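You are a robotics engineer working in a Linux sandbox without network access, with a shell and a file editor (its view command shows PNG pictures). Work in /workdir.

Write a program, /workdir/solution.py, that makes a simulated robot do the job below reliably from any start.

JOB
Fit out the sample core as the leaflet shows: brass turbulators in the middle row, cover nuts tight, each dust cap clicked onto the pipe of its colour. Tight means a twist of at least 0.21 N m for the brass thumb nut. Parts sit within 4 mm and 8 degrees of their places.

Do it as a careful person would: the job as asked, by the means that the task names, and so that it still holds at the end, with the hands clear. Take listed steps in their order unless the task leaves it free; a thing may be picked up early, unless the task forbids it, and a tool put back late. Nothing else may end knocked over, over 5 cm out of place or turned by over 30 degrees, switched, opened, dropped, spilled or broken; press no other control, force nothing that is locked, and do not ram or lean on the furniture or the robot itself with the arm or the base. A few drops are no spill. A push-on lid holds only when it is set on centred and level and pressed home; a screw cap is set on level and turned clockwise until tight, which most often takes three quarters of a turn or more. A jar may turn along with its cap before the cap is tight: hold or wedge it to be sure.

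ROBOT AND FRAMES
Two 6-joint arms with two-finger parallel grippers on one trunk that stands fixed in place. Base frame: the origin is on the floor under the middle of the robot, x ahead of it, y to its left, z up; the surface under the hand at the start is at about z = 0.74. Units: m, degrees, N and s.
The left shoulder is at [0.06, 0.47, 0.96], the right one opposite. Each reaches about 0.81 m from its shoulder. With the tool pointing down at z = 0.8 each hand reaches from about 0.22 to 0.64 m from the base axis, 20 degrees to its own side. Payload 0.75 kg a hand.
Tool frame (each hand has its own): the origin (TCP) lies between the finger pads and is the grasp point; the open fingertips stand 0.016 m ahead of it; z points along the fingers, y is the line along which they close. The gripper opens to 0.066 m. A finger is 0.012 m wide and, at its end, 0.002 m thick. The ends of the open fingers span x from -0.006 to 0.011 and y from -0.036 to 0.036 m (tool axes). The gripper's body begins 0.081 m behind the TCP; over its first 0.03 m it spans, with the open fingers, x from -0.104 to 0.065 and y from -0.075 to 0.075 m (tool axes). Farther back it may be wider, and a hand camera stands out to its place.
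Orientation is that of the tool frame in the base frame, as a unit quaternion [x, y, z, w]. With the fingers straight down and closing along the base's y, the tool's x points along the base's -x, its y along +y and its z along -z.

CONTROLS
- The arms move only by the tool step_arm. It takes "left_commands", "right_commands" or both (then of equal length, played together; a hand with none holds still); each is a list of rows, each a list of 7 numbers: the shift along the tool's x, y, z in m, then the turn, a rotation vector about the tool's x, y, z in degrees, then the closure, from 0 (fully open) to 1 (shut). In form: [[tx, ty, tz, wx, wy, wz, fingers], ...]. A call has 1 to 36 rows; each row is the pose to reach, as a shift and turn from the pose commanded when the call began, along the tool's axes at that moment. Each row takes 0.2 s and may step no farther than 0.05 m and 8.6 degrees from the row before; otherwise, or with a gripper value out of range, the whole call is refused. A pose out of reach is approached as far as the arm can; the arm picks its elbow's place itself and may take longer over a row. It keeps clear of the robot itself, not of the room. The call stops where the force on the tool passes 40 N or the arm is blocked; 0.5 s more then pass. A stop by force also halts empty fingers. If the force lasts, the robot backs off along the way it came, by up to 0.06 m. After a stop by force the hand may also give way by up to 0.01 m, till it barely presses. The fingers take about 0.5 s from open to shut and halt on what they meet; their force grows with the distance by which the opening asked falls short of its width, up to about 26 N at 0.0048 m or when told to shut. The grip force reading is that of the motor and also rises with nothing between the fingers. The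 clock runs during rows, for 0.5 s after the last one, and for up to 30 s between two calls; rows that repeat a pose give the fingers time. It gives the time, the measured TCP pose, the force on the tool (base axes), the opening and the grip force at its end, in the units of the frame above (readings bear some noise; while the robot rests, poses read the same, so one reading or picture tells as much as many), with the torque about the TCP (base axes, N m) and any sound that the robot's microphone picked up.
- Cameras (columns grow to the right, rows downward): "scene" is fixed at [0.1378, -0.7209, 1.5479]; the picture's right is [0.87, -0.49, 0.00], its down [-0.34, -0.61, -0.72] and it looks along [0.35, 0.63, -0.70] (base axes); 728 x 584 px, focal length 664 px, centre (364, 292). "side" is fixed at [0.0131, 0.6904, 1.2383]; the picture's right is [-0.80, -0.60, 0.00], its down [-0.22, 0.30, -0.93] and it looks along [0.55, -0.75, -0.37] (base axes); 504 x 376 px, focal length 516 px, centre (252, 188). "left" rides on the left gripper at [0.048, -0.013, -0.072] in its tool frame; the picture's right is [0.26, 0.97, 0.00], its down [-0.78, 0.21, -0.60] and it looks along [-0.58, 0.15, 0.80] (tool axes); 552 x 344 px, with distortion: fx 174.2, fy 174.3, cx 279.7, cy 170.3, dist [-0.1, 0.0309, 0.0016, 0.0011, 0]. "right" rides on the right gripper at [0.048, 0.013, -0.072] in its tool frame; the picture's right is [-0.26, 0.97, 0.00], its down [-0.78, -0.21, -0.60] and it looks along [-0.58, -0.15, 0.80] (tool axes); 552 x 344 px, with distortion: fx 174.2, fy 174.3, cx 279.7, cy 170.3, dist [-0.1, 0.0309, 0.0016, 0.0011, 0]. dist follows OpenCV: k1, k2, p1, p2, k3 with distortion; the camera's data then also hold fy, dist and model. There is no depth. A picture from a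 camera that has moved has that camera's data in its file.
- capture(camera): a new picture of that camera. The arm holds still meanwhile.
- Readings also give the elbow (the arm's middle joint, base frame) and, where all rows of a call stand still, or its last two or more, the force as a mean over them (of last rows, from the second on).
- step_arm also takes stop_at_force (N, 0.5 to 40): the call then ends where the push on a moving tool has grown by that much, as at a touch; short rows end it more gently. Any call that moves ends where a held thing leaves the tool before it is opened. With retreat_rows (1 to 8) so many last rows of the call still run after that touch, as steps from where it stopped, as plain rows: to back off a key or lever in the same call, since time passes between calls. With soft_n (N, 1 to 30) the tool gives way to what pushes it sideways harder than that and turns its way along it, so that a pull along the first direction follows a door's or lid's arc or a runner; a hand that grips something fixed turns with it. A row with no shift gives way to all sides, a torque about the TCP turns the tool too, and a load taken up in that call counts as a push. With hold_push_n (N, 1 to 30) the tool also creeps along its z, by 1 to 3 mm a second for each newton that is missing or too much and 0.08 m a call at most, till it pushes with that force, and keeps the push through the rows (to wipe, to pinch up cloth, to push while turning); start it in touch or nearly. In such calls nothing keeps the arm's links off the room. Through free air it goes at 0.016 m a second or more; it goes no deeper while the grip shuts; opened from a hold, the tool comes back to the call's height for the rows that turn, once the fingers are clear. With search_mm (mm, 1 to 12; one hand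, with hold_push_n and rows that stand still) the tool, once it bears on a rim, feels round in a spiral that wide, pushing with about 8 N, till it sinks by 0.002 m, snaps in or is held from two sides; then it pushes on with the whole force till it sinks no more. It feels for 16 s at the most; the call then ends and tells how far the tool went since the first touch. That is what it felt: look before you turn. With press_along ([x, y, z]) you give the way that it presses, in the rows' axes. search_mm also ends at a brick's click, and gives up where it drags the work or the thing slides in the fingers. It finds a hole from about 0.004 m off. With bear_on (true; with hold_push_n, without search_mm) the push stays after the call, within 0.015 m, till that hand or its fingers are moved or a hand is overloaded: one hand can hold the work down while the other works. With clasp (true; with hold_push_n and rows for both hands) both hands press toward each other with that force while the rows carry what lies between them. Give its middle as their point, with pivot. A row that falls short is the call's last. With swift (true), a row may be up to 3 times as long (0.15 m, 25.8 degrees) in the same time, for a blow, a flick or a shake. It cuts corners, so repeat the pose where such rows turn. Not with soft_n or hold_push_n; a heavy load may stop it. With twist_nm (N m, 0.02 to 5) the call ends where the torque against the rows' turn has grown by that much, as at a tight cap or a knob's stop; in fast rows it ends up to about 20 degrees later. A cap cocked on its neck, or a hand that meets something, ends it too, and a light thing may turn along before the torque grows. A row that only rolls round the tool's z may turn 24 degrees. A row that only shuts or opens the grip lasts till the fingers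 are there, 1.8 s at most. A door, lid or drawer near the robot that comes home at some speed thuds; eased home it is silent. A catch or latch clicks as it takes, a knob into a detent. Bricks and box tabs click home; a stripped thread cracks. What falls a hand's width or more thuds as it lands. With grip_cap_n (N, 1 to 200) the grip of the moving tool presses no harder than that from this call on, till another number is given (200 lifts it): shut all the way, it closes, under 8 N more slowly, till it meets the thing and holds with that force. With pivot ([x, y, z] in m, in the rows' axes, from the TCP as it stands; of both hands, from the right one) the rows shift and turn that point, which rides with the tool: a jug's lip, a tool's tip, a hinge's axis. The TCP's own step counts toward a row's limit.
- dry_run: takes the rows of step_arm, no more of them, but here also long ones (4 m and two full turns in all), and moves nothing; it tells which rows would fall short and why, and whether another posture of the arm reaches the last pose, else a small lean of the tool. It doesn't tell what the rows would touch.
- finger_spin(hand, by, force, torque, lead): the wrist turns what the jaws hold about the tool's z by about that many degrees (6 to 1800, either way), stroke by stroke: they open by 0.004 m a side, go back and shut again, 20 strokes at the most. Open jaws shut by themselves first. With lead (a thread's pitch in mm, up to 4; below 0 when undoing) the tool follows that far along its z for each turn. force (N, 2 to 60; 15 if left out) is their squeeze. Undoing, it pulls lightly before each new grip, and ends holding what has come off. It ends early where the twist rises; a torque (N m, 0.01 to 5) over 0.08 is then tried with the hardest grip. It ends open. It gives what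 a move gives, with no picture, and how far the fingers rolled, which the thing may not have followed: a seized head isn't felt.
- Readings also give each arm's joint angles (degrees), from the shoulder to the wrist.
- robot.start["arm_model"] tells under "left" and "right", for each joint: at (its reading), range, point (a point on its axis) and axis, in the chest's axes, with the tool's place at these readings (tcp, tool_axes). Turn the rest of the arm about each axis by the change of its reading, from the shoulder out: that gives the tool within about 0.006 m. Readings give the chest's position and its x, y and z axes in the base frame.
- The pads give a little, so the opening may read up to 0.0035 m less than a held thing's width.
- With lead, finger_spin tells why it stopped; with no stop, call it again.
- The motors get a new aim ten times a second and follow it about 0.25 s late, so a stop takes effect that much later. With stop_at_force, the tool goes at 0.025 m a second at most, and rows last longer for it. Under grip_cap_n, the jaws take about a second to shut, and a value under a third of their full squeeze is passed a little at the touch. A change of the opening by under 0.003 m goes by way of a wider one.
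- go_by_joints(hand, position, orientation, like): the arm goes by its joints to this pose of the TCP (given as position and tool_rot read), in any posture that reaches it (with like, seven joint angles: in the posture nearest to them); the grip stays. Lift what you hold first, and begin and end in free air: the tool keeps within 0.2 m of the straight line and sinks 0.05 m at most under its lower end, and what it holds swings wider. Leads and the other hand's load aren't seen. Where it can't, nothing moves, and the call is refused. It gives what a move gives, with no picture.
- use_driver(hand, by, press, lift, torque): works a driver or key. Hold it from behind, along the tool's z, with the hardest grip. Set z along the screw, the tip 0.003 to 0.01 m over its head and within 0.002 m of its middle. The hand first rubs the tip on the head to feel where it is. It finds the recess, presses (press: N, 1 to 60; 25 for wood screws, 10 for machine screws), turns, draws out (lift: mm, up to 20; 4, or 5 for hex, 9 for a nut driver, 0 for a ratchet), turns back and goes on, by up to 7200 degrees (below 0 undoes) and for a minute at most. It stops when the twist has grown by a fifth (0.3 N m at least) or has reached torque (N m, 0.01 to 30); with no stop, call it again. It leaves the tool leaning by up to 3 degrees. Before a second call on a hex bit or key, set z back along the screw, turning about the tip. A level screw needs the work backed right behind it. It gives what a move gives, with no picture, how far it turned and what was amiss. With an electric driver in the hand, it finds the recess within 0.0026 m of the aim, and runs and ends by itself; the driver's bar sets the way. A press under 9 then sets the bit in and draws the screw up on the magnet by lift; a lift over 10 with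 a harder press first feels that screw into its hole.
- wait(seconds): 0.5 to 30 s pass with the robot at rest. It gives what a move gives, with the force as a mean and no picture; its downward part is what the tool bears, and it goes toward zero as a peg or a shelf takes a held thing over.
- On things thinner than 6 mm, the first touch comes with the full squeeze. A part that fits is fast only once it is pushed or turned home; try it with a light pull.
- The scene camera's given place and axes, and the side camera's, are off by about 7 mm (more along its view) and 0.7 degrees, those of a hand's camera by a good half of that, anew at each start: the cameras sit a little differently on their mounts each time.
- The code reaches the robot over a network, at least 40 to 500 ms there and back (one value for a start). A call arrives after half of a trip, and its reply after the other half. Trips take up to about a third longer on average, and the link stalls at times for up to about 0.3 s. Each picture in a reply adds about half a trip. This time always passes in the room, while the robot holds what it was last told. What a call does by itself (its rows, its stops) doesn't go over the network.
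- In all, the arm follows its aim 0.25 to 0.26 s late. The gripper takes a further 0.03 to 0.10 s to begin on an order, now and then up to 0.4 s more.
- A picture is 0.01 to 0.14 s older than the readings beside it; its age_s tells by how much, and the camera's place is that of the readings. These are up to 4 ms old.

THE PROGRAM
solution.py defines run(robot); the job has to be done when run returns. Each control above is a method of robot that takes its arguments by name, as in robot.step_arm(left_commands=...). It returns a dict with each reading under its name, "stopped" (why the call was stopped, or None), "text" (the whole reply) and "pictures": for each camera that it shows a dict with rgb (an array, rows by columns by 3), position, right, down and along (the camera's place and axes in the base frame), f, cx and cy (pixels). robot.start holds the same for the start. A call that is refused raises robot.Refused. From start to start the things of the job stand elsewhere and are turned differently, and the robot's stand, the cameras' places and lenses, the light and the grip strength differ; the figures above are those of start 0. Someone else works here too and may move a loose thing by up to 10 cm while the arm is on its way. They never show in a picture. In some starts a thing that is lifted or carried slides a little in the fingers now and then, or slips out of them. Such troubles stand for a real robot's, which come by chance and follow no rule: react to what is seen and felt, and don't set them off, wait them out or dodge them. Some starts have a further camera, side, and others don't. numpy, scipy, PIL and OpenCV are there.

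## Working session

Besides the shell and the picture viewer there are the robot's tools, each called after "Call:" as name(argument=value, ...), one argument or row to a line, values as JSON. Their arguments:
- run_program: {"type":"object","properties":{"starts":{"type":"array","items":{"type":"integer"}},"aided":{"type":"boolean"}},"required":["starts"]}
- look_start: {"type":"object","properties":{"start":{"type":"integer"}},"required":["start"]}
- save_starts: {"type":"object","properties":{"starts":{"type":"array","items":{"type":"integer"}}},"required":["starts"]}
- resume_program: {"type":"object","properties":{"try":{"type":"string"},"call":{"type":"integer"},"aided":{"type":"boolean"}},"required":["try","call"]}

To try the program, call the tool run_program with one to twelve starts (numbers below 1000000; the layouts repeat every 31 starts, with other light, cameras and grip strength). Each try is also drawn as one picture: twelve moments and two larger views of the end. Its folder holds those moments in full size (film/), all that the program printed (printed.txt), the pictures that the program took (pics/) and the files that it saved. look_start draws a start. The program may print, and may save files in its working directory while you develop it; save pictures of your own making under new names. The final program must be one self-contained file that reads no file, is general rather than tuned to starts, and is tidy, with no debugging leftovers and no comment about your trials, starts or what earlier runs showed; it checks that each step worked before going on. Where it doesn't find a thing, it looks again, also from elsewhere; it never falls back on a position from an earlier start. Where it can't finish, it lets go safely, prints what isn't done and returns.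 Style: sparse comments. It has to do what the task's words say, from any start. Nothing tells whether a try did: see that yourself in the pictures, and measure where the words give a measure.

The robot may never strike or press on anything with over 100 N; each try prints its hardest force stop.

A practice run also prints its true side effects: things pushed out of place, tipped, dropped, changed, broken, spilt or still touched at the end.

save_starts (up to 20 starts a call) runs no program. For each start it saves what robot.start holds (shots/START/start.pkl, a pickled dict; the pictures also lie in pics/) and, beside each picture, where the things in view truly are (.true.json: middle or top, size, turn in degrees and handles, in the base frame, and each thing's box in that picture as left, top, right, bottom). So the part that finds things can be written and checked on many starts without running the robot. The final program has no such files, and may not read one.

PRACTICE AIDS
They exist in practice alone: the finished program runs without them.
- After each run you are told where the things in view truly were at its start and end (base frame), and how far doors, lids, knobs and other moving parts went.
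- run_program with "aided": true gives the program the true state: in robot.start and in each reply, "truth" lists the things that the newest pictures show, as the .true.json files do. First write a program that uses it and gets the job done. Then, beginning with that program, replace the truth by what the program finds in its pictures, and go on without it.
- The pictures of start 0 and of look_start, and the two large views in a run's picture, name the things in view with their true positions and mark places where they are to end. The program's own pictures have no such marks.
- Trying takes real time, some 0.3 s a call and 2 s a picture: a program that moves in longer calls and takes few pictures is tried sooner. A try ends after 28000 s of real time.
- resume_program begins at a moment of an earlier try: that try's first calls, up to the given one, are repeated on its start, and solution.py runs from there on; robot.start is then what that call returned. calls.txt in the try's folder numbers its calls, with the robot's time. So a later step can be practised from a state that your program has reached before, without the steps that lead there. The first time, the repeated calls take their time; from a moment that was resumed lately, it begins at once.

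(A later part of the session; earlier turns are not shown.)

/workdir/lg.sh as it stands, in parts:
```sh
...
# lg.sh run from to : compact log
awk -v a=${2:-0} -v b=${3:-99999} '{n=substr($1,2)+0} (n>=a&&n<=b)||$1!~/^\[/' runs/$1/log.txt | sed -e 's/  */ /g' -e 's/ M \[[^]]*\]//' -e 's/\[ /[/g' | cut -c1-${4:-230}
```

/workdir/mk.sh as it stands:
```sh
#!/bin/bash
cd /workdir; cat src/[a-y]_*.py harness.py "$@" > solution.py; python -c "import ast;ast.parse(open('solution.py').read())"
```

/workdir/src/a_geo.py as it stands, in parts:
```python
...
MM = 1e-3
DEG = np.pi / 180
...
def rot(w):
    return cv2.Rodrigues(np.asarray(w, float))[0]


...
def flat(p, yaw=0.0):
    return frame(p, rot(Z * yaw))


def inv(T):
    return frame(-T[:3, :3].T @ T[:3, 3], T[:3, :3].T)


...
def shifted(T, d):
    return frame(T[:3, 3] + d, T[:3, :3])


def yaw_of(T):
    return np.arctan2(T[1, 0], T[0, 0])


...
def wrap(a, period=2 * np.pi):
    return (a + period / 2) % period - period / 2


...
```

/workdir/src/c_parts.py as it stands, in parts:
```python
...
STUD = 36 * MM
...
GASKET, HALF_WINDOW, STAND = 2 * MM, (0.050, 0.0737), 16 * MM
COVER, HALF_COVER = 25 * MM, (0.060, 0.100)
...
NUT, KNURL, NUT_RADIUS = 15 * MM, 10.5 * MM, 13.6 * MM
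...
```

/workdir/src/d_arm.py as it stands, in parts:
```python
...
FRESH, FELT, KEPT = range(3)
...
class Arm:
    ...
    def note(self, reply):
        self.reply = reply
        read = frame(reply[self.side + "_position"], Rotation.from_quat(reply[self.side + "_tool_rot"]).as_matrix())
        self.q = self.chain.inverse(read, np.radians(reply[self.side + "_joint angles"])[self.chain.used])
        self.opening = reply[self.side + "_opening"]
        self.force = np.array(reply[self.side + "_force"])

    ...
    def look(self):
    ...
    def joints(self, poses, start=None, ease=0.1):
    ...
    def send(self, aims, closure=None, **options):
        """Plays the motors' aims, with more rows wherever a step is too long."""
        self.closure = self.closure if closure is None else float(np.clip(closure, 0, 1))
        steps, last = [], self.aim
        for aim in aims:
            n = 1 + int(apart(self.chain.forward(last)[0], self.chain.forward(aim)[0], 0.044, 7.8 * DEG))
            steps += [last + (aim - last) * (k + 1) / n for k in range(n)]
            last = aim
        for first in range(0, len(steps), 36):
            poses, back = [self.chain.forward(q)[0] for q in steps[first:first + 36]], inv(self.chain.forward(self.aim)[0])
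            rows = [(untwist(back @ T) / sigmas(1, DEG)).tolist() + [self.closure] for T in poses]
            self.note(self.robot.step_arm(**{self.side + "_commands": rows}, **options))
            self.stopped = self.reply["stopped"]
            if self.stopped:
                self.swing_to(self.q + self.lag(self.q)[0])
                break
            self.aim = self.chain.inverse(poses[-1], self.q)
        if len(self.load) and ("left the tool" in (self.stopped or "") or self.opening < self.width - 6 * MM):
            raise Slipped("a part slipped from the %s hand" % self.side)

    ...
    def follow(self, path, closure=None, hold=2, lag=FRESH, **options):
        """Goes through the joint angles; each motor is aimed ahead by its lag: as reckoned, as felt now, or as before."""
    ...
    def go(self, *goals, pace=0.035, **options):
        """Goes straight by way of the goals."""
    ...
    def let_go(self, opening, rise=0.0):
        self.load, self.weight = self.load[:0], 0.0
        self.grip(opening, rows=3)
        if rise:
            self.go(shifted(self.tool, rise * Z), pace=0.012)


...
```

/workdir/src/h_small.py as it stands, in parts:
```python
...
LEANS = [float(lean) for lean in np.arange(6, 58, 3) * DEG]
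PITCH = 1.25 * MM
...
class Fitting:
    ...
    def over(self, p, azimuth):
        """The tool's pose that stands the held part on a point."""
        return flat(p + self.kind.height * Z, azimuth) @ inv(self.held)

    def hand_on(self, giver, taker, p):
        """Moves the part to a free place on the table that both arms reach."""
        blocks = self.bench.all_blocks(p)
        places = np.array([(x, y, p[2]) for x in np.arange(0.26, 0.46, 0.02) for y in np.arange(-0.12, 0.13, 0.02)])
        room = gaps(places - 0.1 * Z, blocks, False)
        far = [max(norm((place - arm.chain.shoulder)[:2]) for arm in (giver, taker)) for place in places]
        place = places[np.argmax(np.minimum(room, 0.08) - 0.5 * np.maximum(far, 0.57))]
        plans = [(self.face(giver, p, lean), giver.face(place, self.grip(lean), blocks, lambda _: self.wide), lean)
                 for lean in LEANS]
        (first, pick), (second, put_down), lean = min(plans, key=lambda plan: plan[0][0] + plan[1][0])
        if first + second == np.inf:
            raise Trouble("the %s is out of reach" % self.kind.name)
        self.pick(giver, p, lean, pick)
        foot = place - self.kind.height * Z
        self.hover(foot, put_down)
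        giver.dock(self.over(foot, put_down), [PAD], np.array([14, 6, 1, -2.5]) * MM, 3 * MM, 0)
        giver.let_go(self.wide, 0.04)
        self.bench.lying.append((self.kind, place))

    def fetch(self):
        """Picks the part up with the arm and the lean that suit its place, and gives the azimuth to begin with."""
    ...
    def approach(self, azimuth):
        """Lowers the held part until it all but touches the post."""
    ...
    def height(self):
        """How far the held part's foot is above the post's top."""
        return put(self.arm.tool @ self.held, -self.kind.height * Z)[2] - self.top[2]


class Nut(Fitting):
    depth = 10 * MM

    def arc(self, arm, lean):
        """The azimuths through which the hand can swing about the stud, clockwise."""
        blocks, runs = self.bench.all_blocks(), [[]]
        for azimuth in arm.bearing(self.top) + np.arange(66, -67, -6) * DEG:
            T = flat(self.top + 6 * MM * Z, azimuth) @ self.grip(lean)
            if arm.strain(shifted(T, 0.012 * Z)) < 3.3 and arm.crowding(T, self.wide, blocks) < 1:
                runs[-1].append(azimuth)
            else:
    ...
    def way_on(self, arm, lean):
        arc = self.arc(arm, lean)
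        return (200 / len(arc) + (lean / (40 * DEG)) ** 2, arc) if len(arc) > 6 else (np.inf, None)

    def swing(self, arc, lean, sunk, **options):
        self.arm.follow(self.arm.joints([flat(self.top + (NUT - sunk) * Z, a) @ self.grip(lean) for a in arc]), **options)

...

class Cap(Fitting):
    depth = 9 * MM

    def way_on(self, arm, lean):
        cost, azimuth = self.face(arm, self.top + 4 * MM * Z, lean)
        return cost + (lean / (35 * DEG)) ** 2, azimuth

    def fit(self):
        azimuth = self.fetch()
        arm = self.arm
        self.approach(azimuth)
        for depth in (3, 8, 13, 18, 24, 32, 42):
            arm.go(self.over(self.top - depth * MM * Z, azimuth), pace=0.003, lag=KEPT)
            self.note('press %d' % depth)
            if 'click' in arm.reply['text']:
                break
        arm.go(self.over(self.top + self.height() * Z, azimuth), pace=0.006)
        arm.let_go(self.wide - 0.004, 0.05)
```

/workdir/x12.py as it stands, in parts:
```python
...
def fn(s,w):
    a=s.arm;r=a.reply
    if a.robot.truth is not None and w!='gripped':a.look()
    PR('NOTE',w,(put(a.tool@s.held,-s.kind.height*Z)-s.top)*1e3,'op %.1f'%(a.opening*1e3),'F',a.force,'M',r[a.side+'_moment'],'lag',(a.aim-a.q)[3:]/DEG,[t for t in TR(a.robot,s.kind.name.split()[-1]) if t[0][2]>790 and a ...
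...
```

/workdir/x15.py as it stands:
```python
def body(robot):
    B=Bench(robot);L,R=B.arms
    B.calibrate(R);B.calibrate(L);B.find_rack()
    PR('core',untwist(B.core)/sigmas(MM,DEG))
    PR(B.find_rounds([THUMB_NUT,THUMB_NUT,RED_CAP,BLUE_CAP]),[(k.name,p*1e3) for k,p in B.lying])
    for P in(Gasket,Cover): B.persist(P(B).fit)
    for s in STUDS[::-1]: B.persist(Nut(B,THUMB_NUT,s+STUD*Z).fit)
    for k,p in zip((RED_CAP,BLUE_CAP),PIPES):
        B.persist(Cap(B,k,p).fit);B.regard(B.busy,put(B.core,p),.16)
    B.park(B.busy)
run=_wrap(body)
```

```bash
cd /workdir && python - <<'E'
s=open('src/h_small.py').read()
a=s.index('    def swing(self, arc, lean, sunk, **options):');b=s.index('class Cap(Fitting)')
s=s[:a]+'''    def holds(self):
        """Whether the nut stays on the stud at a light pull."""
        arm, before = self.arm, self.height()
        arm.go(shifted(arm.tool, 8 * MM * Z), pace=0.003)
        self.note('pull %.1f' % ((self.height() - before) / MM))
        return self.height() - before < 5 * MM

    def start(self, arc):
        """Sets the nut on the stud, and turns it until the thread has taken it."""
        arm = self.arm
        self.approach(arc[0])
        arm.go(self.over(self.top - 5 * MM * Z, arc[0]), pace=0.003, lag=KEPT)
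        self.note('set')
        self.holds()
        self.approach(arc[0])
        arm.go(self.over(self.top - 5 * MM * Z, arc[0]), pace=0.003, lag=KEPT)
        arm.follow(arm.joints([self.over(self.top - 5 * MM * Z, azimuth) for azimuth in arc]))
        self.note('first')
        self.holds()
        arm.go(self.over(self.top - MM * Z, arc[-1]), pace=0.003)
        arm.let_go(self.wide - 0.003)
        self.turned = arc[0] - arc[-1]

    def stroke(self, arc, lean, twist):
        """Grips the nut at the start of an arc and turns it, at most up to a twist. Gives the twist that is felt."""
        arm, grip = self.arm, self.grip(lean)
        middle = self.top + (NUT - min(PITCH * self.turned / (2 * np.pi), STUD - GASKET - COVER - MM)) * Z
        now = arc[0] + wrap(yaw_of(arm.tool @ inv(grip)) - arc[0], 2 * np.pi)
        back = np.linspace(now, arc[0], 2 + int(abs(now - arc[0]) / (7 * DEG)))
        arm.follow(arm.joints([flat(middle + MM * Z, azimuth) @ grip for azimuth in back]))
        arm.grip(0, rows=3)
        A = arm.tool @ inv(grip)
        self.note('gripped')
        arm.follow(arm.joints([flat(middle, azimuth) @ grip for azimuth in arc[1:]]), hold=1, twist_nm=twist)
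        B, felt, stopped = arm.tool @ inv(grip), arm.reply[arm.side + "_moment"][2], arm.stopped
        turn = wrap(yaw_of(A) - yaw_of(B))
        self.turned += turn
        if turn > 40 * DEG and not stopped:
            R = rot(-turn * Z)[:2, :2]
            self.top[:2] += 0.6 * np.clip(np.linalg.solve(np.eye(2) - R, B[:2, 3] - R @ A[:2, 3]) - self.top[:2], -3 * MM, 3 * MM)
        self.note('stroke %.0f %.0f %s %.2f %s %s' % (self.turned / DEG, turn / DEG, bool(stopped), twist, np.round((A[:3, 3] - middle) * 1e3, 1), np.round((B[:3, 3] - middle) * 1e3, 1)))
        arm.grip(self.wide - 0.003, rows=2)
        return twist if stopped else 0.0

    def fit(self):
        self.start(self.fetch())
        arm = self.arm
        lean = min(LEANS, key=lambda lean: self.way_on(arm, lean)[0])
        arc = self.arc(arm, lean)
        while self.turned < 7 * 2 * np.pi and not (self.stroke(arc, lean, 0.15) and self.turned > 5.5 * 2 * np.pi):
            pass
        short = np.linspace(arc[0], arc[0] - 30 * DEG, 13)
        for twist in (0.15, 0.2, 0.24, 0.28, 0.32, 0.36, 0.42, 0.5):
            self.stroke(short, lean, twist)
        arm.let_go(self.wide, 0.04)


'''+s[b:]
s=s.replace('np.arange(0.26, 0.46, 0.02)','np.arange(0.33, 0.46, 0.02)').replace('    depth = 10 * MM\n','    depth = 10.5 * MM\n')
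open('src/h_small.py','w').write(s)
s=open('src/d_arm.py').read()
s=s.replace('''            self.stopped = self.reply["stopped"]
''','''            self.stopped, self.heard = self.reply["stopped"], self.reply["text"]
''')
open('src/d_arm.py','w').write(s)
s=open('x12.py').read()
s=s.replace("if a.robot.truth is not None and w!='gripped':a.look()","if w=='gripped':return\n    if a.robot.truth is not None and (not w.startswith('stroke') or s.turned>1900*DEG):a.look()")
open('x12.py','w').write(s)
E
./mk.sh x12.py x15.py
```

```text
(no output)
```

Call:
run_program(
  starts=[24,25,0],
  aided=true,
)

```text
start 24: the program ran to its end; ended at 823 s after 391 calls; force stops 1, the hardest at 40 N; side effects: none; picture: runs/030_start24/film.png
truly, at the start (base frame, m): steel turbulator middle [0.464, 0.226, 0.786], turned -130.0 degrees; steel turbulator middle [0.423, 0.157, 0.786], turned -121.0 degrees; steel turbulator middle [0.504, 0.202, 0.786], turned -112.0 degrees; steel turbulator middle [0.483, 0.168, 0.786], turned -130.0 degrees; steel turbulator middle [0.523, 0.144, 0.786], turned -121.0 degrees; steel turbulator middle [0.502, 0.11, 0.786], turned -112.0 degrees; steel turbulator middle [0.583, 0.154, 0.786], turned -130.0 degrees; steel turbulator middle [0.562, 0.12, 0.786], turned -121.0 degrees; brass turbulator middle [0.444, 0.191, 0.786], turned -112.0 degrees; brass turbulator middle [0.462, 0.133, 0.786], turned -130.0 degrees; brass turbulator middle [0.543, 0.178, 0.786], turned -121.0 degrees; header gasket middle [0.535, -0.446, 0.757], turned -55.0 degrees; header cover middle [0.73, -0.38, 0.765], turned -84.0 degrees; brass thumb nut middle [0.535, -0.277, 0.747], turned -108.0 degrees; brass thumb nut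 middle [0.433, -0.215, 0.747], turned -66.0 degrees; red dust cap middle [0.336, -0.211, 0.748], turned -152.0 degrees
truly, at the end (base frame, m): steel turbulator middle [0.464, 0.226, 0.786], turned -130.0 degrees; steel turbulator middle [0.423, 0.157, 0.786], turned -121.0 degrees; steel turbulator middle [0.504, 0.202, 0.786], turned -112.0 degrees; steel turbulator middle [0.483, 0.168, 0.786], turned -130.0 degrees; steel turbulator middle [0.523, 0.144, 0.786], turned -121.0 degrees; steel turbulator middle [0.502, 0.11, 0.786], turned -112.0 degrees; steel turbulator middle [0.583, 0.154, 0.786], turned -130.0 degrees; steel turbulator middle [0.562, 0.12, 0.786], turned -121.0 degrees; brass turbulator middle [0.444, 0.191, 0.786], turned -112.0 degrees; brass turbulator middle [0.462, 0.133, 0.786], turned -130.0 degrees; brass turbulator middle [0.543, 0.178, 0.786], turned -121.0 degrees; header gasket middle [0.535, -0.12, 0.813], turned -90.0 degrees; header cover middle [0.536, -0.119, 0.839], turned -90.0 degrees; brass thumb nut middle [0.637, 0.009, 0.747], turned -124.0 degrees; brass thumb nut middle [0.535, -0.205, 0.847], turned -32.0 degrees; red dust cap middle [0.336, -0.211, 0.748], turned -152.0 degrees
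<run_path>.Trouble: a joint would pass its limit

start 25: the program ran to its end; ended at 92 s after 53 calls; force stops 0; side effects: none; picture: runs/030_start25/film.png
truly, at the start (base frame, m): steel turbulator middle [0.464, 0.305, 0.786], turned -93.0 degrees; steel turbulator middle [0.472, 0.226, 0.786], turned -84.0 degrees; steel turbulator middle [0.509, 0.31, 0.786], turned -75.0 degrees; steel turbulator middle [0.513, 0.27, 0.786], turned -93.0 degrees; steel turbulator middle [0.559, 0.275, 0.786], turned -84.0 degrees; steel turbulator middle [0.563, 0.235, 0.786], turned -75.0 degrees; steel turbulator middle [0.601, 0.319, 0.786], turned -93.0 degrees; steel turbulator middle [0.605, 0.279, 0.786], turned -84.0 degrees; brass turbulator middle [0.468, 0.265, 0.786], turned -75.0 degrees; brass turbulator middle [0.517, 0.23, 0.786], turned -93.0 degrees; brass turbulator middle [0.555, 0.315, 0.786], turned -84.0 degrees; header gasket middle [0.557, -0.317, 0.757], turned -102.0 degrees; header cover middle [0.734, -0.293, 0.765], turned -93.0 degrees; brass thumb nut middle [0.291, -0.086, 0.747], turned -125.0 degrees; brass thumb nut middle [0.478, -0.156, 0.747], turned -121.0 degrees; red dust cap middle [0.398, 0.036, 0.748], turned 58.0 degrees
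truly, at the end (base frame, m): steel turbulator middle [0.464, 0.305, 0.786], turned -93.0 degrees; steel turbulator middle [0.472, 0.226, 0.786], turned -84.0 degrees; steel turbulator middle [0.509, 0.31, 0.786], turned -75.0 degrees; steel turbulator middle [0.513, 0.27, 0.786], turned -93.0 degrees; steel turbulator middle [0.559, 0.275, 0.786], turned -84.0 degrees; steel turbulator middle [0.563, 0.235, 0.786], turned -75.0 degrees; steel turbulator middle [0.601, 0.319, 0.786], turned -93.0 degrees; steel turbulator middle [0.605, 0.279, 0.786], turned -84.0 degrees; brass turbulator middle [0.468, 0.265, 0.786], turned -75.0 degrees; brass turbulator middle [0.517, 0.23, 0.786], turned -93.0 degrees; brass turbulator middle [0.555, 0.315, 0.786], turned -84.0 degrees; header gasket middle [0.557, -0.317, 0.757], turned -102.0 degrees; header cover middle [0.734, -0.293, 0.765], turned -93.0 degrees; brass thumb nut middle [0.291, -0.086, 0.747], turned -125.0 degrees; brass thumb nut middle [0.478, -0.156, 0.747], turned -121.0 degrees; red dust cap middle [0.398, 0.036, 0.748], turned 58.0 degrees
TypeError: 'NoneType' object is not subscriptable

start 0: the program ran to its end; ended at 668 s after 329 calls; force stops 0; side effects: none; picture: runs/030_start0/film.png
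truly, at the start (base frame, m): steel turbulator middle [0.429, 0.25, 0.786], turned -86.0 degrees; steel turbulator middle [0.447, 0.172, 0.786], turned -77.0 degrees; steel turbulator middle [0.473, 0.261, 0.786], turned -68.0 degrees; steel turbulator middle [0.483, 0.222, 0.786], turned -86.0 degrees; steel turbulator middle [0.527, 0.232, 0.786], turned -77.0 degrees; steel turbulator middle [0.537, 0.194, 0.786], turned -68.0 degrees; steel turbulator middle [0.563, 0.282, 0.786], turned -86.0 degrees; steel turbulator middle [0.572, 0.243, 0.786], turned -77.0 degrees; brass turbulator middle [0.438, 0.211, 0.786], turned -68.0 degrees; brass turbulator middle [0.492, 0.183, 0.786], turned -86.0 degrees; brass turbulator middle [0.518, 0.271, 0.786], turned -77.0 degrees; header gasket middle [0.502, -0.328, 0.757], turned -75.0 degrees; header cover middle [0.675, -0.349, 0.765], turned -96.0 degrees; brass thumb nut middle [0.377, -0.04, 0.747], turned -120.0 degrees; brass thumb nut middle [0.282, -0.318, 0.747], turned -72.0 degrees; red dust cap middle [0.322, -0.043, 0.748], turned -20.0 degrees
truly, at the end (base frame, m): steel turbulator middle [0.429, 0.25, 0.786], turned -86.0 degrees; steel turbulator middle [0.447, 0.172, 0.786], turned -77.0 degrees; steel turbulator middle [0.473, 0.261, 0.786], turned -68.0 degrees; steel turbulator middle [0.483, 0.222, 0.786], turned -86.0 degrees; steel turbulator middle [0.527, 0.232, 0.786], turned -77.0 degrees; steel turbulator middle [0.537, 0.194, 0.786], turned -68.0 degrees; steel turbulator middle [0.563, 0.282, 0.786], turned -86.0 degrees; steel turbulator middle [0.572, 0.243, 0.786], turned -77.0 degrees; brass turbulator middle [0.438, 0.211, 0.786], turned -68.0 degrees; brass turbulator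 middle [0.492, 0.183, 0.786], turned -86.0 degrees; brass turbulator middle [0.518, 0.271, 0.786], turned -77.0 degrees; header gasket middle [0.535, -0.07, 0.813], turned -90.0 degrees; header cover middle [0.536, -0.069, 0.839], turned -90.0 degrees; brass thumb nut middle [0.347, -0.01, 0.747], turned -156.0 degrees; brass thumb nut middle [0.535, -0.155, 0.847], turned 28.0 degrees; red dust cap middle [0.322, -0.043, 0.748], turned -20.0 degrees
Trying again: a part slipped from the right hand
Trying again: the thumb nut has moved
Trying again: the thumb nut has moved
Trying again: the thumb nut has moved
Trying again: the thumb nut has moved
<run_path>.Slipped: the thumb nut has moved
```

```bash
cd /workdir && cat > nl.sh <<'E'
#!/bin/bash
# nl.sh run [from to width]: notes without moves
awk -v a=${2:-0} -v b=${3:-99999} '{n=substr($1,2)+0} (n>=a&&n<=b)||$1!~/^\[/' runs/$1/log.txt | grep -v ' mv ' | sed -e 's/  */ /g' -e 's/\[ /[/g' -e 's/ lag \[[^]]*\]//' -e 's/ F \[[^]]*\]//' -e 's/\(>> [a-z_]* .\{70\}\).*/\1/' | cut -c1-${4:-200}
E
chmod +x nl.sh; ./nl.sh 030_start24 120; ./nl.sh 030_start25 50 | tail -22
```

```text
[121] PICK thumb nut right [431.53 -212.41 755. ] lean 6 az 35
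[131] HOVER [532.38 -201.35 848.02] az 96 [-0.35 0.22 0.88 -0.02 -0.17 0. ] [(43, 1.0), (43, 1.0)]
[131] APPEARS [0.86 1.23 0.34 0.27 -0.18 -0.03] 170 0.76
[139] NOTE docked [-0.41 -0.38 -0.3 ] op 26.2 M [-0.27, 0.07, -0.01] [([535, -205, 855], -8.0, 0)]
[141] NOTE set [-0.22 -0.32 -0.47] op 26.2 M [-0.22, 0.35, 0.04] [([535, -205, 855], -8.0, 0)]
[143] NOTE pull 7.5 [0.4 0.84 6.8 ] op 26.2 M [0.07, -0.11, -0.01] [([536, -204, 862], -9.0, 0)]
[145] HOVER [533.17 -200.16 847.96] az 96 [-1.51 0.02 -0.16 -0.05 -0.18 0. ] [(44, 1.0), (44, 1.0)]
[145] APPEARS [1. 0.99 0.29 0.24 -0.29 -0. ] 163 0.74
[151] NOTE docked [0.03 -0.16 2.8 ] op 26.2 M [-0.11, 0.11, 0.01] [([536, -203, 858], -9.0, 0)]
[152] >> step_arm stopped in row 3 (right hand): the force on the tool passed its limit 
[153] >> go_by_joints None ['stops so far: 1, the hardest at 40 N']
[154] >> step_arm None ['stops so far: 1, the hardest at 40 N']
[155] NOTE first [-0.11 -0.88 -0.03] op 26.2 M [0.16, -0.03, 0.07] [([535, -205, 854], -141.0, 0)]
[156] >> step_arm None ['stops so far: 1, the hardest at 40 N']
[157] NOTE pull 0.5 [-0.48 -0.95 0.33] op 26.2 M [0.05, -0.38, 0.08] [([535, -205, 855], -141.0, 0)]
[158] >> step_arm None ['stops so far: 1, the hardest at 40 N']
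[159] >> step_arm None ['stops so far: 1, the hardest at 40 N']
[160] >> step_arm None ['stops so far: 1, the hardest at 40 N']
[161] >> step_arm None ['stops so far: 1, the hardest at 40 N']
[162] >> step_arm None ['stops so far: 1, the hardest at 40 N']
[162] NOTE stroke 264 132 False 0.15 [-0.6 0.1 2.8] [0.4 -1.9 2.3] [0.12 -0.48 1.45] op 27.1 M [0.24, -0.23, 0.06] [([535, -205, 854], 86.0, 0)]
[163] >> step_arm None ['stops so far: 1, the hardest at 40 N']
[164] >> step_arm None ['stops so far: 1, the hardest at 40 N']
[165] >> step_arm None ['stops so far: 1, the hardest at 40 N']
[166] >> step_arm None ['stops so far: 1, the hardest at 40 N']
[166] NOTE stroke 396 132 False 0.15 [-0.4 0.6 2.4] [0.5 -0.9 1.9] [0. 0.07 0.65] op 26.1 M [0.06, -0.05, 0.06] [([535, -205, 854], -50.0, 0)]
[167] >> step_arm None ['stops so far: 1, the hardest at 40 N']
[168] >> step_arm None ['stops so far: 1, the hardest at 40 N']
[169] >> step_arm None ['stops so far: 1, the hardest at 40 N']
[170] >> step_arm None ['stops so far: 1, the hardest at 40 N']
[170] NOTE stroke 527 131 False 0.15 [-0.1 0.1 2.5] [-0.1 -0.2 2.4] [-0.67 0.63 0.65] op 26.9 M [0.06, -0.04, 0.04] [([535, -205, 853], 178.0, 0)]
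[171] >> step_arm None ['stops so far: 1, the hardest at 40 N']
[172] >> step_arm None ['stops so far: 1, the hardest at 40 N']
[173] >> step_arm None ['stops so far: 1, the hardest at 40 N']
[174] >> step_arm None ['stops so far: 1, the hardest at 40 N']
[174] NOTE stroke 659 132 False 0.15 [-0.3 0.6 3. ] [0.7 -0.6 2.5] [0.02 0.36 0.35] op 26.4 M [0.16, -0.13, 0.08] [([535, -205, 853], 42.0, 0)]
[175] >> step_arm None ['stops so far: 1, the hardest at 40 N']
[176] >> step_arm None ['stops so far: 1, the hardest at 40 N']
[177] >> step_arm None ['stops so far: 1, the hardest at 40 N']
[178] >> step_arm None ['stops so far: 1, the hardest at 40 N']
[178] NOTE stroke 791 132 False 0.15 [0.1 0.6 3. ] [0.5 -0.3 2.5] [-0.24 0.5 -0.15] op 26.8 M [0.17, -0.06, 0.03] [([535, -205, 852], -89.0, 0)]
[179] >> step_arm None ['stops so far: 1, the hardest at 40 N']
[180] >> step_arm None ['stops so far: 1, the hardest at 40 N']
[181] >> step_arm None ['stops so far: 1, the hardest at 40 N']
[182] >> step_arm None ['stops so far: 1, the hardest at 40 N']
[182] NOTE stroke 923 132 False 0.15 [0. 0.3 1.5] [0.3 -0.5 1.1] [-0.35 0.41 -1.95] op 26.7 M [0.19, -0.16, 0.04] [([535, -205, 852], 137.0, 0)]
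[183] >> step_arm None ['stops so far: 1, the hardest at 40 N']
[184] >> step_arm None ['stops so far: 1, the hardest at 40 N']
[185] >> step_arm None ['stops so far: 1, the hardest at 40 N']
[186] >> step_arm None ['stops so far: 1, the hardest at 40 N']
[186] NOTE stroke 1054 132 False 0.15 [0.1 0.4 2.4] [0.3 -0.2 1.8] [-0.43 0.59 -1.74] op 26.4 M [0.14, -0.11, 0.08] [([535, -205, 851], 7.0, 0)]
[187] >> step_arm None ['stops so far: 1, the hardest at 40 N']
[188] >> step_arm None ['stops so far: 1, the hardest at 40 N']
[189] >> step_arm None ['stops so far: 1, the hardest at 40 N']
[190] >> step_arm None ['stops so far: 1, the hardest at 40 N']
[190] NOTE stroke 1186 132 False 0.15 [-0. 0. 2.] [0. -0.1 1.5] [-0.66 0.69 -2.54] op 27.2 M [0.27, -0.23, 0.05] [([535, -205, 851], -126.0, 0)]
[191] >> step_arm None ['stops so far: 1, the hardest at 40 N']
[192] >> step_arm None ['stops so far: 1, the hardest at 40 N']
[193] >> step_arm None ['stops so far: 1, the hardest at 40 N']
[194] >> step_arm None ['stops so far: 1, the hardest at 40 N']
[194] NOTE stroke 1318 132 False 0.15 [-0.2 1.5 2.1] [1. -0.7 1.5] [0.32 0.08 -2.94] op 26.4 M [0.11, -0.25, 0.05] [([535, -205, 850], 99.0, 0)]
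[195] >> step_arm None ['stops so far: 1, the hardest at 40 N']
[196] >> step_arm None ['stops so far: 1, the hardest at 40 N']
[197] >> step_arm None ['stops so far: 1, the hardest at 40 N']
[198] >> step_arm None ['stops so far: 1, the hardest at 40 N']
[198] NOTE stroke 1449 132 False 0.15 [0. 0.1 2.2] [0.3 -0.3 1.7] [-0.44 0.59 -3.24] op 26.7 M [0.22, -0.17, 0.01] [([535, -205, 850], -32.0, 0)]
[199] >> step_arm None ['stops so far: 1, the hardest at 40 N']
[200] >> step_arm None ['stops so far: 1, the hardest at 40 N']
[201] >> step_arm None ['stops so far: 1, the hardest at 40 N']
[202] >> step_arm None ['stops so far: 1, the hardest at 40 N']
[202] NOTE stroke 1581 132 False 0.15 [0.2 0.1 2.2] [0.4 -0.3 1.5] [-0.43 0.62 -3.84] op 26.3 M [0.18, -0.26, 0.02] [([535, -205, 849], -168.0, 0)]
[203] >> step_arm None ['stops so far: 1, the hardest at 40 N']
[204] >> step_arm None ['stops so far: 1, the hardest at 40 N']
[205] >> step_arm None ['stops so far: 1, the hardest at 40 N']
[206] >> step_arm None ['stops so far: 1, the hardest at 40 N']
[206] NOTE stroke 1713 132 False 0.15 [-0.1 0.6 2. ] [0.2 -0.3 1.5] [-0.47 0.45 -4.33] op 26.9 M [0.28, -0.17, 0.05] [([535, -205, 849], 61.0, 0)]
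[207] >> step_arm None ['stops so far: 1, the hardest at 40 N']
[208] >> step_arm None ['stops so far: 1, the hardest at 40 N']
[209] >> step_arm None ['stops so far: 1, the hardest at 40 N']
[210] >> step_arm None ['stops so far: 1, the hardest at 40 N']
[210] NOTE stroke 1845 132 False 0.15 [0.1 0.6 1.6] [0.3 -0.4 1.2] [-0.34 0.4 -5.15] op 26.4 M [0.04, 0.1, 0.05] [([535, -205, 848], -75.0, 0)]
[211] >> step_arm None ['stops so far: 1, the hardest at 40 N']
[212] >> step_arm None ['stops so far: 1, the hardest at 40 N']
[213] >> step_arm None ['stops so far: 1, the hardest at 40 N']
[214] >> step_arm None ['stops so far: 1, the hardest at 40 N']
[215] NOTE stroke 1977 132 False 0.15 [0.1 0.5 1.5] [0.3 -0.5 1.1] [-0.09 0.56 -6.26] op 26.3 M [0.05, 0.03, 0.03] [([535, -205, 848], 156.0, 0)]
[216] >> step_arm None ['stops so far: 1, the hardest at 40 N']
[217] >> step_arm None ['stops so far: 1, the hardest at 40 N']
[218] >> step_arm None ['stops so far: 1, the hardest at 40 N']
[219] >> step_arm None ['stops so far: 1, the hardest at 40 N']
[220] NOTE stroke 2108 132 False 0.15 [0.1 0.2 1.8] [0.3 -0.2 1.2] [-0.53 0.72 -6.18] op 27.0 M [0.25, -0.25, 0.07] [([535, -205, 848], 22.0, 0)]
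[221] >> step_arm None ['stops so far: 1, the hardest at 40 N']
[222] >> step_arm None ['stops so far: 1, the hardest at 40 N']
[223] >> step_arm None ['stops so far: 1, the hardest at 40 N']
[224] >> step_arm stopped in row 7 (right hand): the torque grew by the amount asked; th
[225] >> go_by_joints None ['stops so far: 1, the hardest at 40 N']
[226] NOTE stroke 2147 38 True 0.15 [-0.2 0.8 2.2] [0.5 0.5 1.9] [-0.21 0.28 -6.12] op 26.2 M [-0.08, -0.02, 0.01] [([535, -205, 847], -18.0, 0)]
[227] >> step_arm None ['stops so far: 1, the hardest at 40 N']
[228] >> step_arm None ['stops so far: 1, the hardest at 40 N']
[229] >> step_arm None ['stops so far: 1, the hardest at 40 N']
[230] >> step_arm stopped in row 4 (right hand): the torque grew by the amount asked; th
[231] >> go_by_joints None ['stops so far: 1, the hardest at 40 N']
[232] NOTE stroke 2154 7 True 0.15 [0.1 0.2 2.7] [-0. 1.2 2.6] [-0.24 0.28 -5.61] op 26.0 M [-0.05, 0.08, 0.01] [([535, -205, 847], -18.0, 0)]
[233] >> step_arm None ['stops so far: 1, the hardest at 40 N']
[234] >> step_arm None ['stops so far: 1, the hardest at 40 N']
[235] >> step_arm None ['stops so far: 1, the hardest at 40 N']
[236] >> step_arm stopped in row 6 (right hand): the torque grew by the amount asked; th
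[237] >> go_by_joints None ['stops so far: 1, the hardest at 40 N']
[238] NOTE stroke 2165 12 True 0.20 [0. 0.6 2.6] [-0.1 1.2 2.5] [-0.17 0.38 -5.75] op 26.6 M [-0.06, 0.06, -0.02] [([535, -205, 847], -21.0, 0)]
[239] >> step_arm None ['stops so far: 1, the hardest at 40 N']
[240] >> step_arm None ['stops so far: 1, the hardest at 40 N']
[241] >> step_arm None ['stops so far: 1, the hardest at 40 N']
[242] >> step_arm stopped in row 7 (right hand): the torque grew by the amount asked; th
[243] >> go_by_joints None ['stops so far: 1, the hardest at 40 N']
[244] NOTE stroke 2179 14 True 0.24 [-0.1 0.3 3.3] [0.2 1.6 2.9] [-0.2 0.78 -5.08] op 26.1 M [-0.05, -0.02, -0.02] [([535, -205, 847], -24.0, 0)]
[245] >> step_arm None ['stops so far: 1, the hardest at 40 N']
[246] >> step_arm None ['stops so far: 1, the hardest at 40 N']
[247] >> step_arm None ['stops so far: 1, the hardest at 40 N']
[248] >> step_arm None ['stops so far: 1, the hardest at 40 N']
[249] NOTE stroke 2208 28 False 0.28 [0.1 -0.2 2.4] [0.5 1.5 2.2] [-0.06 0.86 -6.01] op 26.5 M [-0.01, 0.08, 0.43] [([535, -205, 847], -31.0, 0)]
[250] >> step_arm None ['stops so far: 1, the hardest at 40 N']
[251] >> step_arm None ['stops so far: 1, the hardest at 40 N']
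[252] >> step_arm None ['stops so far: 1, the hardest at 40 N']
[253] >> step_arm stopped in row 3 (right hand): the torque grew by the amount asked; th
[254] >> go_by_joints None ['stops so far: 1, the hardest at 40 N']
[255] NOTE stroke 2209 2 True 0.32 [-0.2 1.1 2.9] [-0.4 1. 2.9] [-0.53 0.58 -5.53] op 26.7 M [-0.07, 0.2, -0.04] [([535, -205, 847], -31.0, 0)]
[256] >> step_arm None ['stops so far: 1, the hardest at 40 N']
[257] >> step_arm None ['stops so far: 1, the hardest at 40 N']
[258] >> step_arm None ['stops so far: 1, the hardest at 40 N']
[259] >> step_arm stopped in row 11 (right hand): the torque grew by the amount asked; t
[260] >> go_by_joints None ['stops so far: 1, the hardest at 40 N']
[261] NOTE stroke 2233 24 True 0.36 [0. 0.5 2.7] [0.4 1.8 2.6] [0.12 1.33 -5.82] op 26.2 M [-0.03, 0.09, 0.04] [([535, -205, 847], -31.0, 0)]
[262] >> step_arm None ['stops so far: 1, the hardest at 40 N']
[263] >> step_arm None ['stops so far: 1, the hardest at 40 N']
[264] >> step_arm None ['stops so far: 1, the hardest at 40 N']
[265] >> step_arm stopped in row 12 (right hand): the torque grew by the amount asked; t
[266] >> go_by_joints None ['stops so far: 1, the hardest at 40 N']
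[267] NOTE stroke 2259 27 True 0.42 [-0.2 0.5 2.9] [0.4 1.9 2.5] [0.37 1.21 -5.92] op 26.5 M [0.1, 0.16, 0.06] [([535, -205, 847], -32.0, 0)]
[268] >> step_arm None ['stops so far: 1, the hardest at 40 N']
[269] >> step_arm None ['stops so far: 1, the hardest at 40 N']
[270] >> step_arm None ['stops so far: 1, the hardest at 40 N']
[271] >> step_arm None ['stops so far: 1, the hardest at 40 N']
[272] NOTE stroke 2287 28 False 0.50 [-0.2 1. 3.4] [0.6 1.6 2.7] [0.18 1. -5.62] op 26.4 M [-0.08, 0.12, 0.48] [([535, -205, 847], -32.0, 0)]
[273] >> step_arm None ['stops so far: 1, the hardest at 40 N']
[274] >> step_arm None ['stops so far: 1, the hardest at 40 N']
[275] >> step_arm None ['stops so far: 1, the hardest at 40 N']
[275] PICK thumb nut right [533.01 -274.35 754.99] lean 36 az 52
[276] >> step_arm None ['stops so far: 1, the hardest at 40 N']
[278] >> step_arm None ['stops so far: 1, the hardest at 40 N']
[279] >> step_arm None ['stops so far: 1, the hardest at 40 N']
[280] >> step_arm None ['stops so far: 1, the hardest at 40 N']
[281] >> step_arm None ['stops so far: 1, the hardest at 40 N']
[282] >> step_arm None ['stops so far: 1, the hardest at 40 N']
[283] >> step_arm None ['stops so far: 1, the hardest at 40 N']
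[284] >> step_arm None ['stops so far: 1, the hardest at 40 N']
[285] >> step_arm None ['stops so far: 1, the hardest at 40 N']
[286] HOVER [532.12 -31.35 848.02] az 97 [-0.1 0.22 0.06 -0.02 -0.85 0. ] [(31, 0.74), (29, 0.67)]
[286] APPEARS [0.45 0.75 -0.08 0.36 0.08 0. ] 72 0.88
[287] >> step_arm None ['stops so far: 1, the hardest at 40 N']
[288] >> step_arm None ['stops so far: 1, the hardest at 40 N']
[289] >> step_arm None ['stops so far: 1, the hardest at 40 N']
[290] >> step_arm None ['stops so far: 1, the hardest at 40 N']
[291] >> step_arm None ['stops so far: 1, the hardest at 40 N']
[292] >> step_arm None ['stops so far: 1, the hardest at 40 N']
[293] >> step_arm None ['stops so far: 1, the hardest at 40 N']
[294] NOTE docked [-1.29 -0.12 -0.81] op 26.2 M [0.1, -0.15, -0.04] [([535, -35, 855], -70.0, 0)]
[295] >> step_arm None ['stops so far: 1, the hardest at 40 N']
[296] NOTE set [-1.34 0.17 -0.91] op 26.1 M [-0.35, 0.27, 0.12] [([535, -35, 855], -70.0, 0)]
[297] >> step_arm None ['stops so far: 1, the hardest at 40 N']
[298] NOTE pull 3.2 [-0.84 -0.18 1.99] op 26.1 M [0.15, -0.07, -0.07] [([536, -35, 858], -70.0, 0)]
[299] >> step_arm None ['stops so far: 1, the hardest at 40 N']
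[300] HOVER [532.58 -30.66 848.48] az 97 [-1.43 -0.03 -0.32 0.01 -0.46 0. ] [(31, 0.72), (30, 0.7)]
[300] APPEARS [0.09 1.17 0.14 0.02 0.08 -0.01] 65 0.79
[301] >> step_arm None ['stops so far: 1, the hardest at 40 N']
[302] >> step_arm None ['stops so far: 1, the hardest at 40 N']
[303] >> step_arm None ['stops so far: 1, the hardest at 40 N']
[304] >> step_arm None ['stops so far: 1, the hardest at 40 N']
[305] NOTE docked [-0.33 0.76 1.21] op 26.1 M [-0.02, 0.14, 0.08] [([535, -32, 857], -70.0, 0)]
[306] >> step_arm None ['stops so far: 1, the hardest at 40 N']
[307] >> step_arm None ['stops so far: 1, the hardest at 40 N']
[308] NOTE first [2.33 1.48 0.89] op 26.1 M [0.13, -0.02, 0.11] [([539, -33, 857], -178.0, 0)]
[309] >> step_arm None ['stops so far: 1, the hardest at 40 N']
[310] NOTE pull 5.1 [1.19 4.72 5.63] op 26.1 M [0.03, -0.11, 0.06] [([537, -30, 861], -177.0, 1)]
[311] >> step_arm None ['stops so far: 1, the hardest at 40 N']
[312] >> step_arm None ['stops so far: 1, the hardest at 40 N']
[313] >> step_arm None ['stops so far: 1, the hardest at 40 N']
[314] >> step_arm None ['stops so far: 1, the hardest at 40 N']
[315] >> step_arm None ['stops so far: 1, the hardest at 40 N']
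[315] NOTE stroke 215 107 False 0.15 [2.5 -0.7 4.4] [-0.7 0.4 2.2] [-3.24 0.52 1.84] op 0.0 M [0.09, -0.1, 0.08] []
[316] >> step_arm None ['stops so far: 1, the hardest at 40 N']
[317] >> step_arm None ['stops so far: 1, the hardest at 40 N']
[318] >> step_arm None ['stops so far: 1, the hardest at 40 N']
[319] >> step_arm None ['stops so far: 1, the hardest at 40 N']
[319] NOTE stroke 323 108 False 0.15 [1.6 -0.4 3. ] [0.3 0.4 2.8] [-2.15 0.88 2.03] op 0.0 M [0.08, -0.1, 0.12] []
[320] >> step_arm None ['stops so far: 1, the hardest at 40 N']
[321] >> step_arm None ['stops so far: 1, the hardest at 40 N']
[322] >> step_arm None ['stops so far: 1, the hardest at 40 N']
[323] >> step_arm None ['stops so far: 1, the hardest at 40 N']
[323] NOTE stroke 430 107 False 0.15 [2.5 -0.3 3.1] [-0.4 0.9 2.1] [-3.09 0.82 1.02] op 0.0 M [0.11, -0.02, 0.09] []
[324] >> step_arm None ['stops so far: 1, the hardest at 40 N']
[325] >> step_arm None ['stops so far: 1, the hardest at 40 N']
[326] >> step_arm None ['stops so far: 1, the hardest at 40 N']
[327] >> step_arm None ['stops so far: 1, the hardest at 40 N']
[327] NOTE stroke 538 108 False 0.15 [1.1 -0.6 2.3] [-1.3 1.1 2.1] [-3.32 1.12 0.62] op 0.0 M [0.16, -0.01, 0.06] []
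[328] >> step_arm None ['stops so far: 1, the hardest at 40 N']
[329] >> step_arm None ['stops so far: 1, the hardest at 40 N']
[330] >> step_arm None ['stops so far: 1, the hardest at 40 N']
[331] >> step_arm None ['stops so far: 1, the hardest at 40 N']
[331] NOTE stroke 645 108 False 0.15 [1.9 -0.3 2.9] [0.5 1.1 2.5] [-2.3 1.25 0.68] op 0.0 M [0.07, -0.07, 0.11] []
[332] >> step_arm None ['stops so far: 1, the hardest at 40 N']
[333] >> step_arm None ['stops so far: 1, the hardest at 40 N']
[334] >> step_arm None ['stops so far: 1, the hardest at 40 N']
[335] >> step_arm None ['stops so far: 1, the hardest at 40 N']
[335] NOTE stroke 753 108 False 0.15 [1.7 0.4 3.3] [-0.4 1.9 1.3] [-2.87 1.46 -0.92] op 0.0 M [0.06, -0.09, 0.11] []
[336] >> step_arm None ['stops so far: 1, the hardest at 40 N']
[337] >> step_arm None ['stops so far: 1, the hardest at 40 N']
[338] >> step_arm None ['stops so far: 1, the hardest at 40 N']
[339] >> step_arm None ['stops so far: 1, the hardest at 40 N']
[339] NOTE stroke 861 108 False 0.15 [1.8 -0.9 3. ] [-0.5 1. 2.2] [-3.05 1.25 -0.42] op 0.0 M [0.12, 0.0, 0.11] []
[340] >> step_arm None ['stops so far: 1, the hardest at 40 N']
[341] >> step_arm None ['stops so far: 1, the hardest at 40 N']
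[342] >> step_arm None ['stops so far: 1, the hardest at 40 N']
[343] >> step_arm None ['stops so far: 1, the hardest at 40 N']
[343] NOTE stroke 968 107 False 0.15 [2.2 -0.6 3.5] [-0.1 1.7 3. ] [-2.98 1.6 0.06] op 0.1 M [0.06, -0.09, 0.1] []
[344] >> step_arm None ['stops so far: 1, the hardest at 40 N']
[345] >> step_arm None ['stops so far: 1, the hardest at 40 N']
[346] >> step_arm None ['stops so far: 1, the hardest at 40 N']
[347] >> step_arm None ['stops so far: 1, the hardest at 40 N']
[347] NOTE stroke 1076 108 False 0.15 [0.5 -0.3 3.3] [0.1 1.7 2.2] [-2.24 2.01 -1.16] op 0.0 M [0.14, -0.07, 0.1] []
[348] >> step_arm None ['stops so far: 1, the hardest at 40 N']
[349] >> step_arm None ['stops so far: 1, the hardest at 40 N']
[350] >> step_arm None ['stops so far: 1, the hardest at 40 N']
[351] >> step_arm None ['stops so far: 1, the hardest at 40 N']
[351] NOTE stroke 1184 108 False 0.15 [1.5 -1.3 3.3] [0.3 1.8 1.4] [-2.69 2.12 -2.37] op 0.0 M [0.12, -0.01, 0.13] []
[352] >> step_arm None ['stops so far: 1, the hardest at 40 N']
[353] >> step_arm None ['stops so far: 1, the hardest at 40 N']
[354] >> step_arm None ['stops so far: 1, the hardest at 40 N']
[355] >> step_arm None ['stops so far: 1, the hardest at 40 N']
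[355] NOTE stroke 1292 108 False 0.15 [2.1 -0.5 2.7] [0. 1.6 2.4] [-2.81 1.61 -1.68] op 0.0 M [0.07, -0.1, 0.1] []
[356] >> step_arm None ['stops so far: 1, the hardest at 40 N']
[357] >> step_arm None ['stops so far: 1, the hardest at 40 N']
[358] >> step_arm None ['stops so far: 1, the hardest at 40 N']
[359] >> step_arm None ['stops so far: 1, the hardest at 40 N']
[359] NOTE stroke 1399 107 False 0.15 [2.7 0.3 3.4] [0.5 1.9 1.9] [-2.59 1.48 -2.6 ] op 0.0 M [0.04, -0.06, 0.08] []
[360] >> step_arm None ['stops so far: 1, the hardest at 40 N']
[361] >> step_arm None ['stops so far: 1, the hardest at 40 N']
[362] >> step_arm None ['stops so far: 1, the hardest at 40 N']
[363] >> step_arm None ['stops so far: 1, the hardest at 40 N']
[363] NOTE stroke 1506 107 False 0.15 [2.8 0. 2.5] [0.1 1.8 1.7] [-2.89 1.42 -3.12] op 0.0 M [0.09, -0.04, 0.06] []
[364] >> step_arm None ['stops so far: 1, the hardest at 40 N']
[365] >> step_arm None ['stops so far: 1, the hardest at 40 N']
[366] >> step_arm None ['stops so far: 1, the hardest at 40 N']
[367] >> step_arm None ['stops so far: 1, the hardest at 40 N']
[367] NOTE stroke 1614 107 False 0.15 [2.6 -0.9 3.4] [-0.3 1.9 1.6] [-3.4 1.74 -3.64] op 0.1 M [0.11, 0.02, 0.13] []
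[368] >> step_arm None ['stops so far: 1, the hardest at 40 N']
[369] >> step_arm None ['stops so far: 1, the hardest at 40 N']
[370] >> step_arm None ['stops so far: 1, the hardest at 40 N']
[371] >> step_arm None ['stops so far: 1, the hardest at 40 N']
[371] NOTE stroke 1722 108 False 0.15 [2.2 0.1 2.7] [0.1 1.7 2.8] [-2.67 1.48 -2.76] op 0.1 M [0.03, -0.09, 0.12] []
[372] >> step_arm None ['stops so far: 1, the hardest at 40 N']
[373] >> step_arm None ['stops so far: 1, the hardest at 40 N']
[374] >> step_arm None ['stops so far: 1, the hardest at 40 N']
[375] >> step_arm None ['stops so far: 1, the hardest at 40 N']
[375] NOTE stroke 1829 108 False 0.15 [1.7 -0.8 2.7] [0.4 1.5 2.3] [-2.46 1.79 -3.68] op 0.1 M [0.09, -0.06, 0.11] []
[376] >> step_arm None ['stops so far: 1, the hardest at 40 N']
[377] >> step_arm None ['stops so far: 1, the hardest at 40 N']
[378] >> step_arm None ['stops so far: 1, the hardest at 40 N']
[379] >> step_arm None ['stops so far: 1, the hardest at 40 N']
[380] NOTE stroke 1937 108 False 0.15 [1.8 -0.1 3.3] [0.8 1.1 2.4] [-1.41 1.62 -3.81] op 0.0 M [0.07, -0.08, 0.06] []
[381] >> step_arm None ['stops so far: 1, the hardest at 40 N']
[382] >> step_arm None ['stops so far: 1, the hardest at 40 N']
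[383] >> step_arm None ['stops so far: 1, the hardest at 40 N']
[384] >> step_arm None ['stops so far: 1, the hardest at 40 N']
[385] NOTE stroke 2044 107 False 0.15 [1.4 -0.2 3. ] [0.9 1.4 2. ] [-1.49 1.91 -4.63] op 0.0 M [0.03, -0.11, 0.08] []
[386] >> step_arm None ['stops so far: 1, the hardest at 40 N']
[387] >> step_arm None ['stops so far: 1, the hardest at 40 N']
[388] >> step_arm None ['stops so far: 1, the hardest at 40 N']
[389] >> step_arm None ['stops so far: 1, the hardest at 40 N']
[390] NOTE stroke 2152 108 False 0.15 [1.4 -0.4 2.7] [-0.1 2.2 1.6] [-2.1 2.2 -5.64] op 0.0 M [0.1, 0.02, 0.07] []
[391] >> step_arm None ['stops so far: 1, the hardest at 40 N']
[391] Traceback (most recent call last):
 File "solution.py", line 1809, in run
 try: body(_Rb(robot))
 ~~~~^^^^^^^^^^^^
 File "solution.py", line 1857, in body
 for s in STUDS[::-1]: B.persist(Nut(B,THUMB_NUT,s+STUD*Z).fit)
 ~~~~~~~~~^^^^^^^^^^^^^^^^^^^^^^^^^^^^^^^
 File "solution.py", line 1027, in persist
 return step()
 File "solution.py", line 1742, in fit
 while self.turned < 7 * 2 * np.pi and not (self.stroke(arc, lean, 0.15) and self.turned > 5.5 * 2 * np.pi):
 ~~~~~~~~~~~^^^^^^^^^^^^^^^^^
 File "solution.py", line 1722, in stroke
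 arm.follow(arm.joints([flat(middle + MM * Z, azimuth) @ grip for azimuth in back]))
 ~~~~~~~~~~^^^^^^^^^^^^^^^^^^^^^^^^^^^^^^^^^^^^^^^^^^^^^^^^^^^^^^^^^^^^^
 File "solution.py", line 806, in joints
 raise Trouble("a joint would pass its limit")
<run_path>.Trouble: a joint would pass its limit

[53] Traceback (most recent call last):
 File "solution.py", line 1809, in run
 try: body(_Rb(robot))
 ~~~~^^^^^^^^^^^^
 File "solution.py", line 1855, in body
 PR(B.find_rounds([THUMB_NUT,THUMB_NUT,RED_CAP,BLUE_CAP]),[(k.name,p*1e3) for k,p in B.lying])
 ~~~~~~~~~~~~~^^^^^^^^^^^^^^^^^^^^^^^^^^^^^^^^^^^^^^^^
 File "solution.py", line 1122, in find_rounds
 self.spot_rounds(self.regard(arm, centre, 0.27, lean=14 * DEG), centre, (0.22, 0.26))
 ~~~~~~~~~~~~~~~~^^^^^^^^^^^^^^^^^^^^^^^^^^^^^^^^^^^^^^^^^^^^^^^^^^^^^^^^^^^^^^^^^^^^^
 File "solution.py", line 1109, in spot_rounds
 p = kind.sight(view, spot) if gaps(spot[None] + 0.03 * Z, self.fixed_blocks())[0] > 0 else None
 ~~~~~~~~~~^^^^^^^^^^^^
 File "solution.py", line 532, in sight
 hollow = self.hue != YELLOW or tone(view, put(T, 1.5 * MM * ring))[LIGHT] < own[LIGHT] - 0.08
 ~~~~~~~~~~~~~~~~~~~~~~~~~~~~~~~~~~~^^^^^^^
TypeError: 'NoneType' object is not subscriptable
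```

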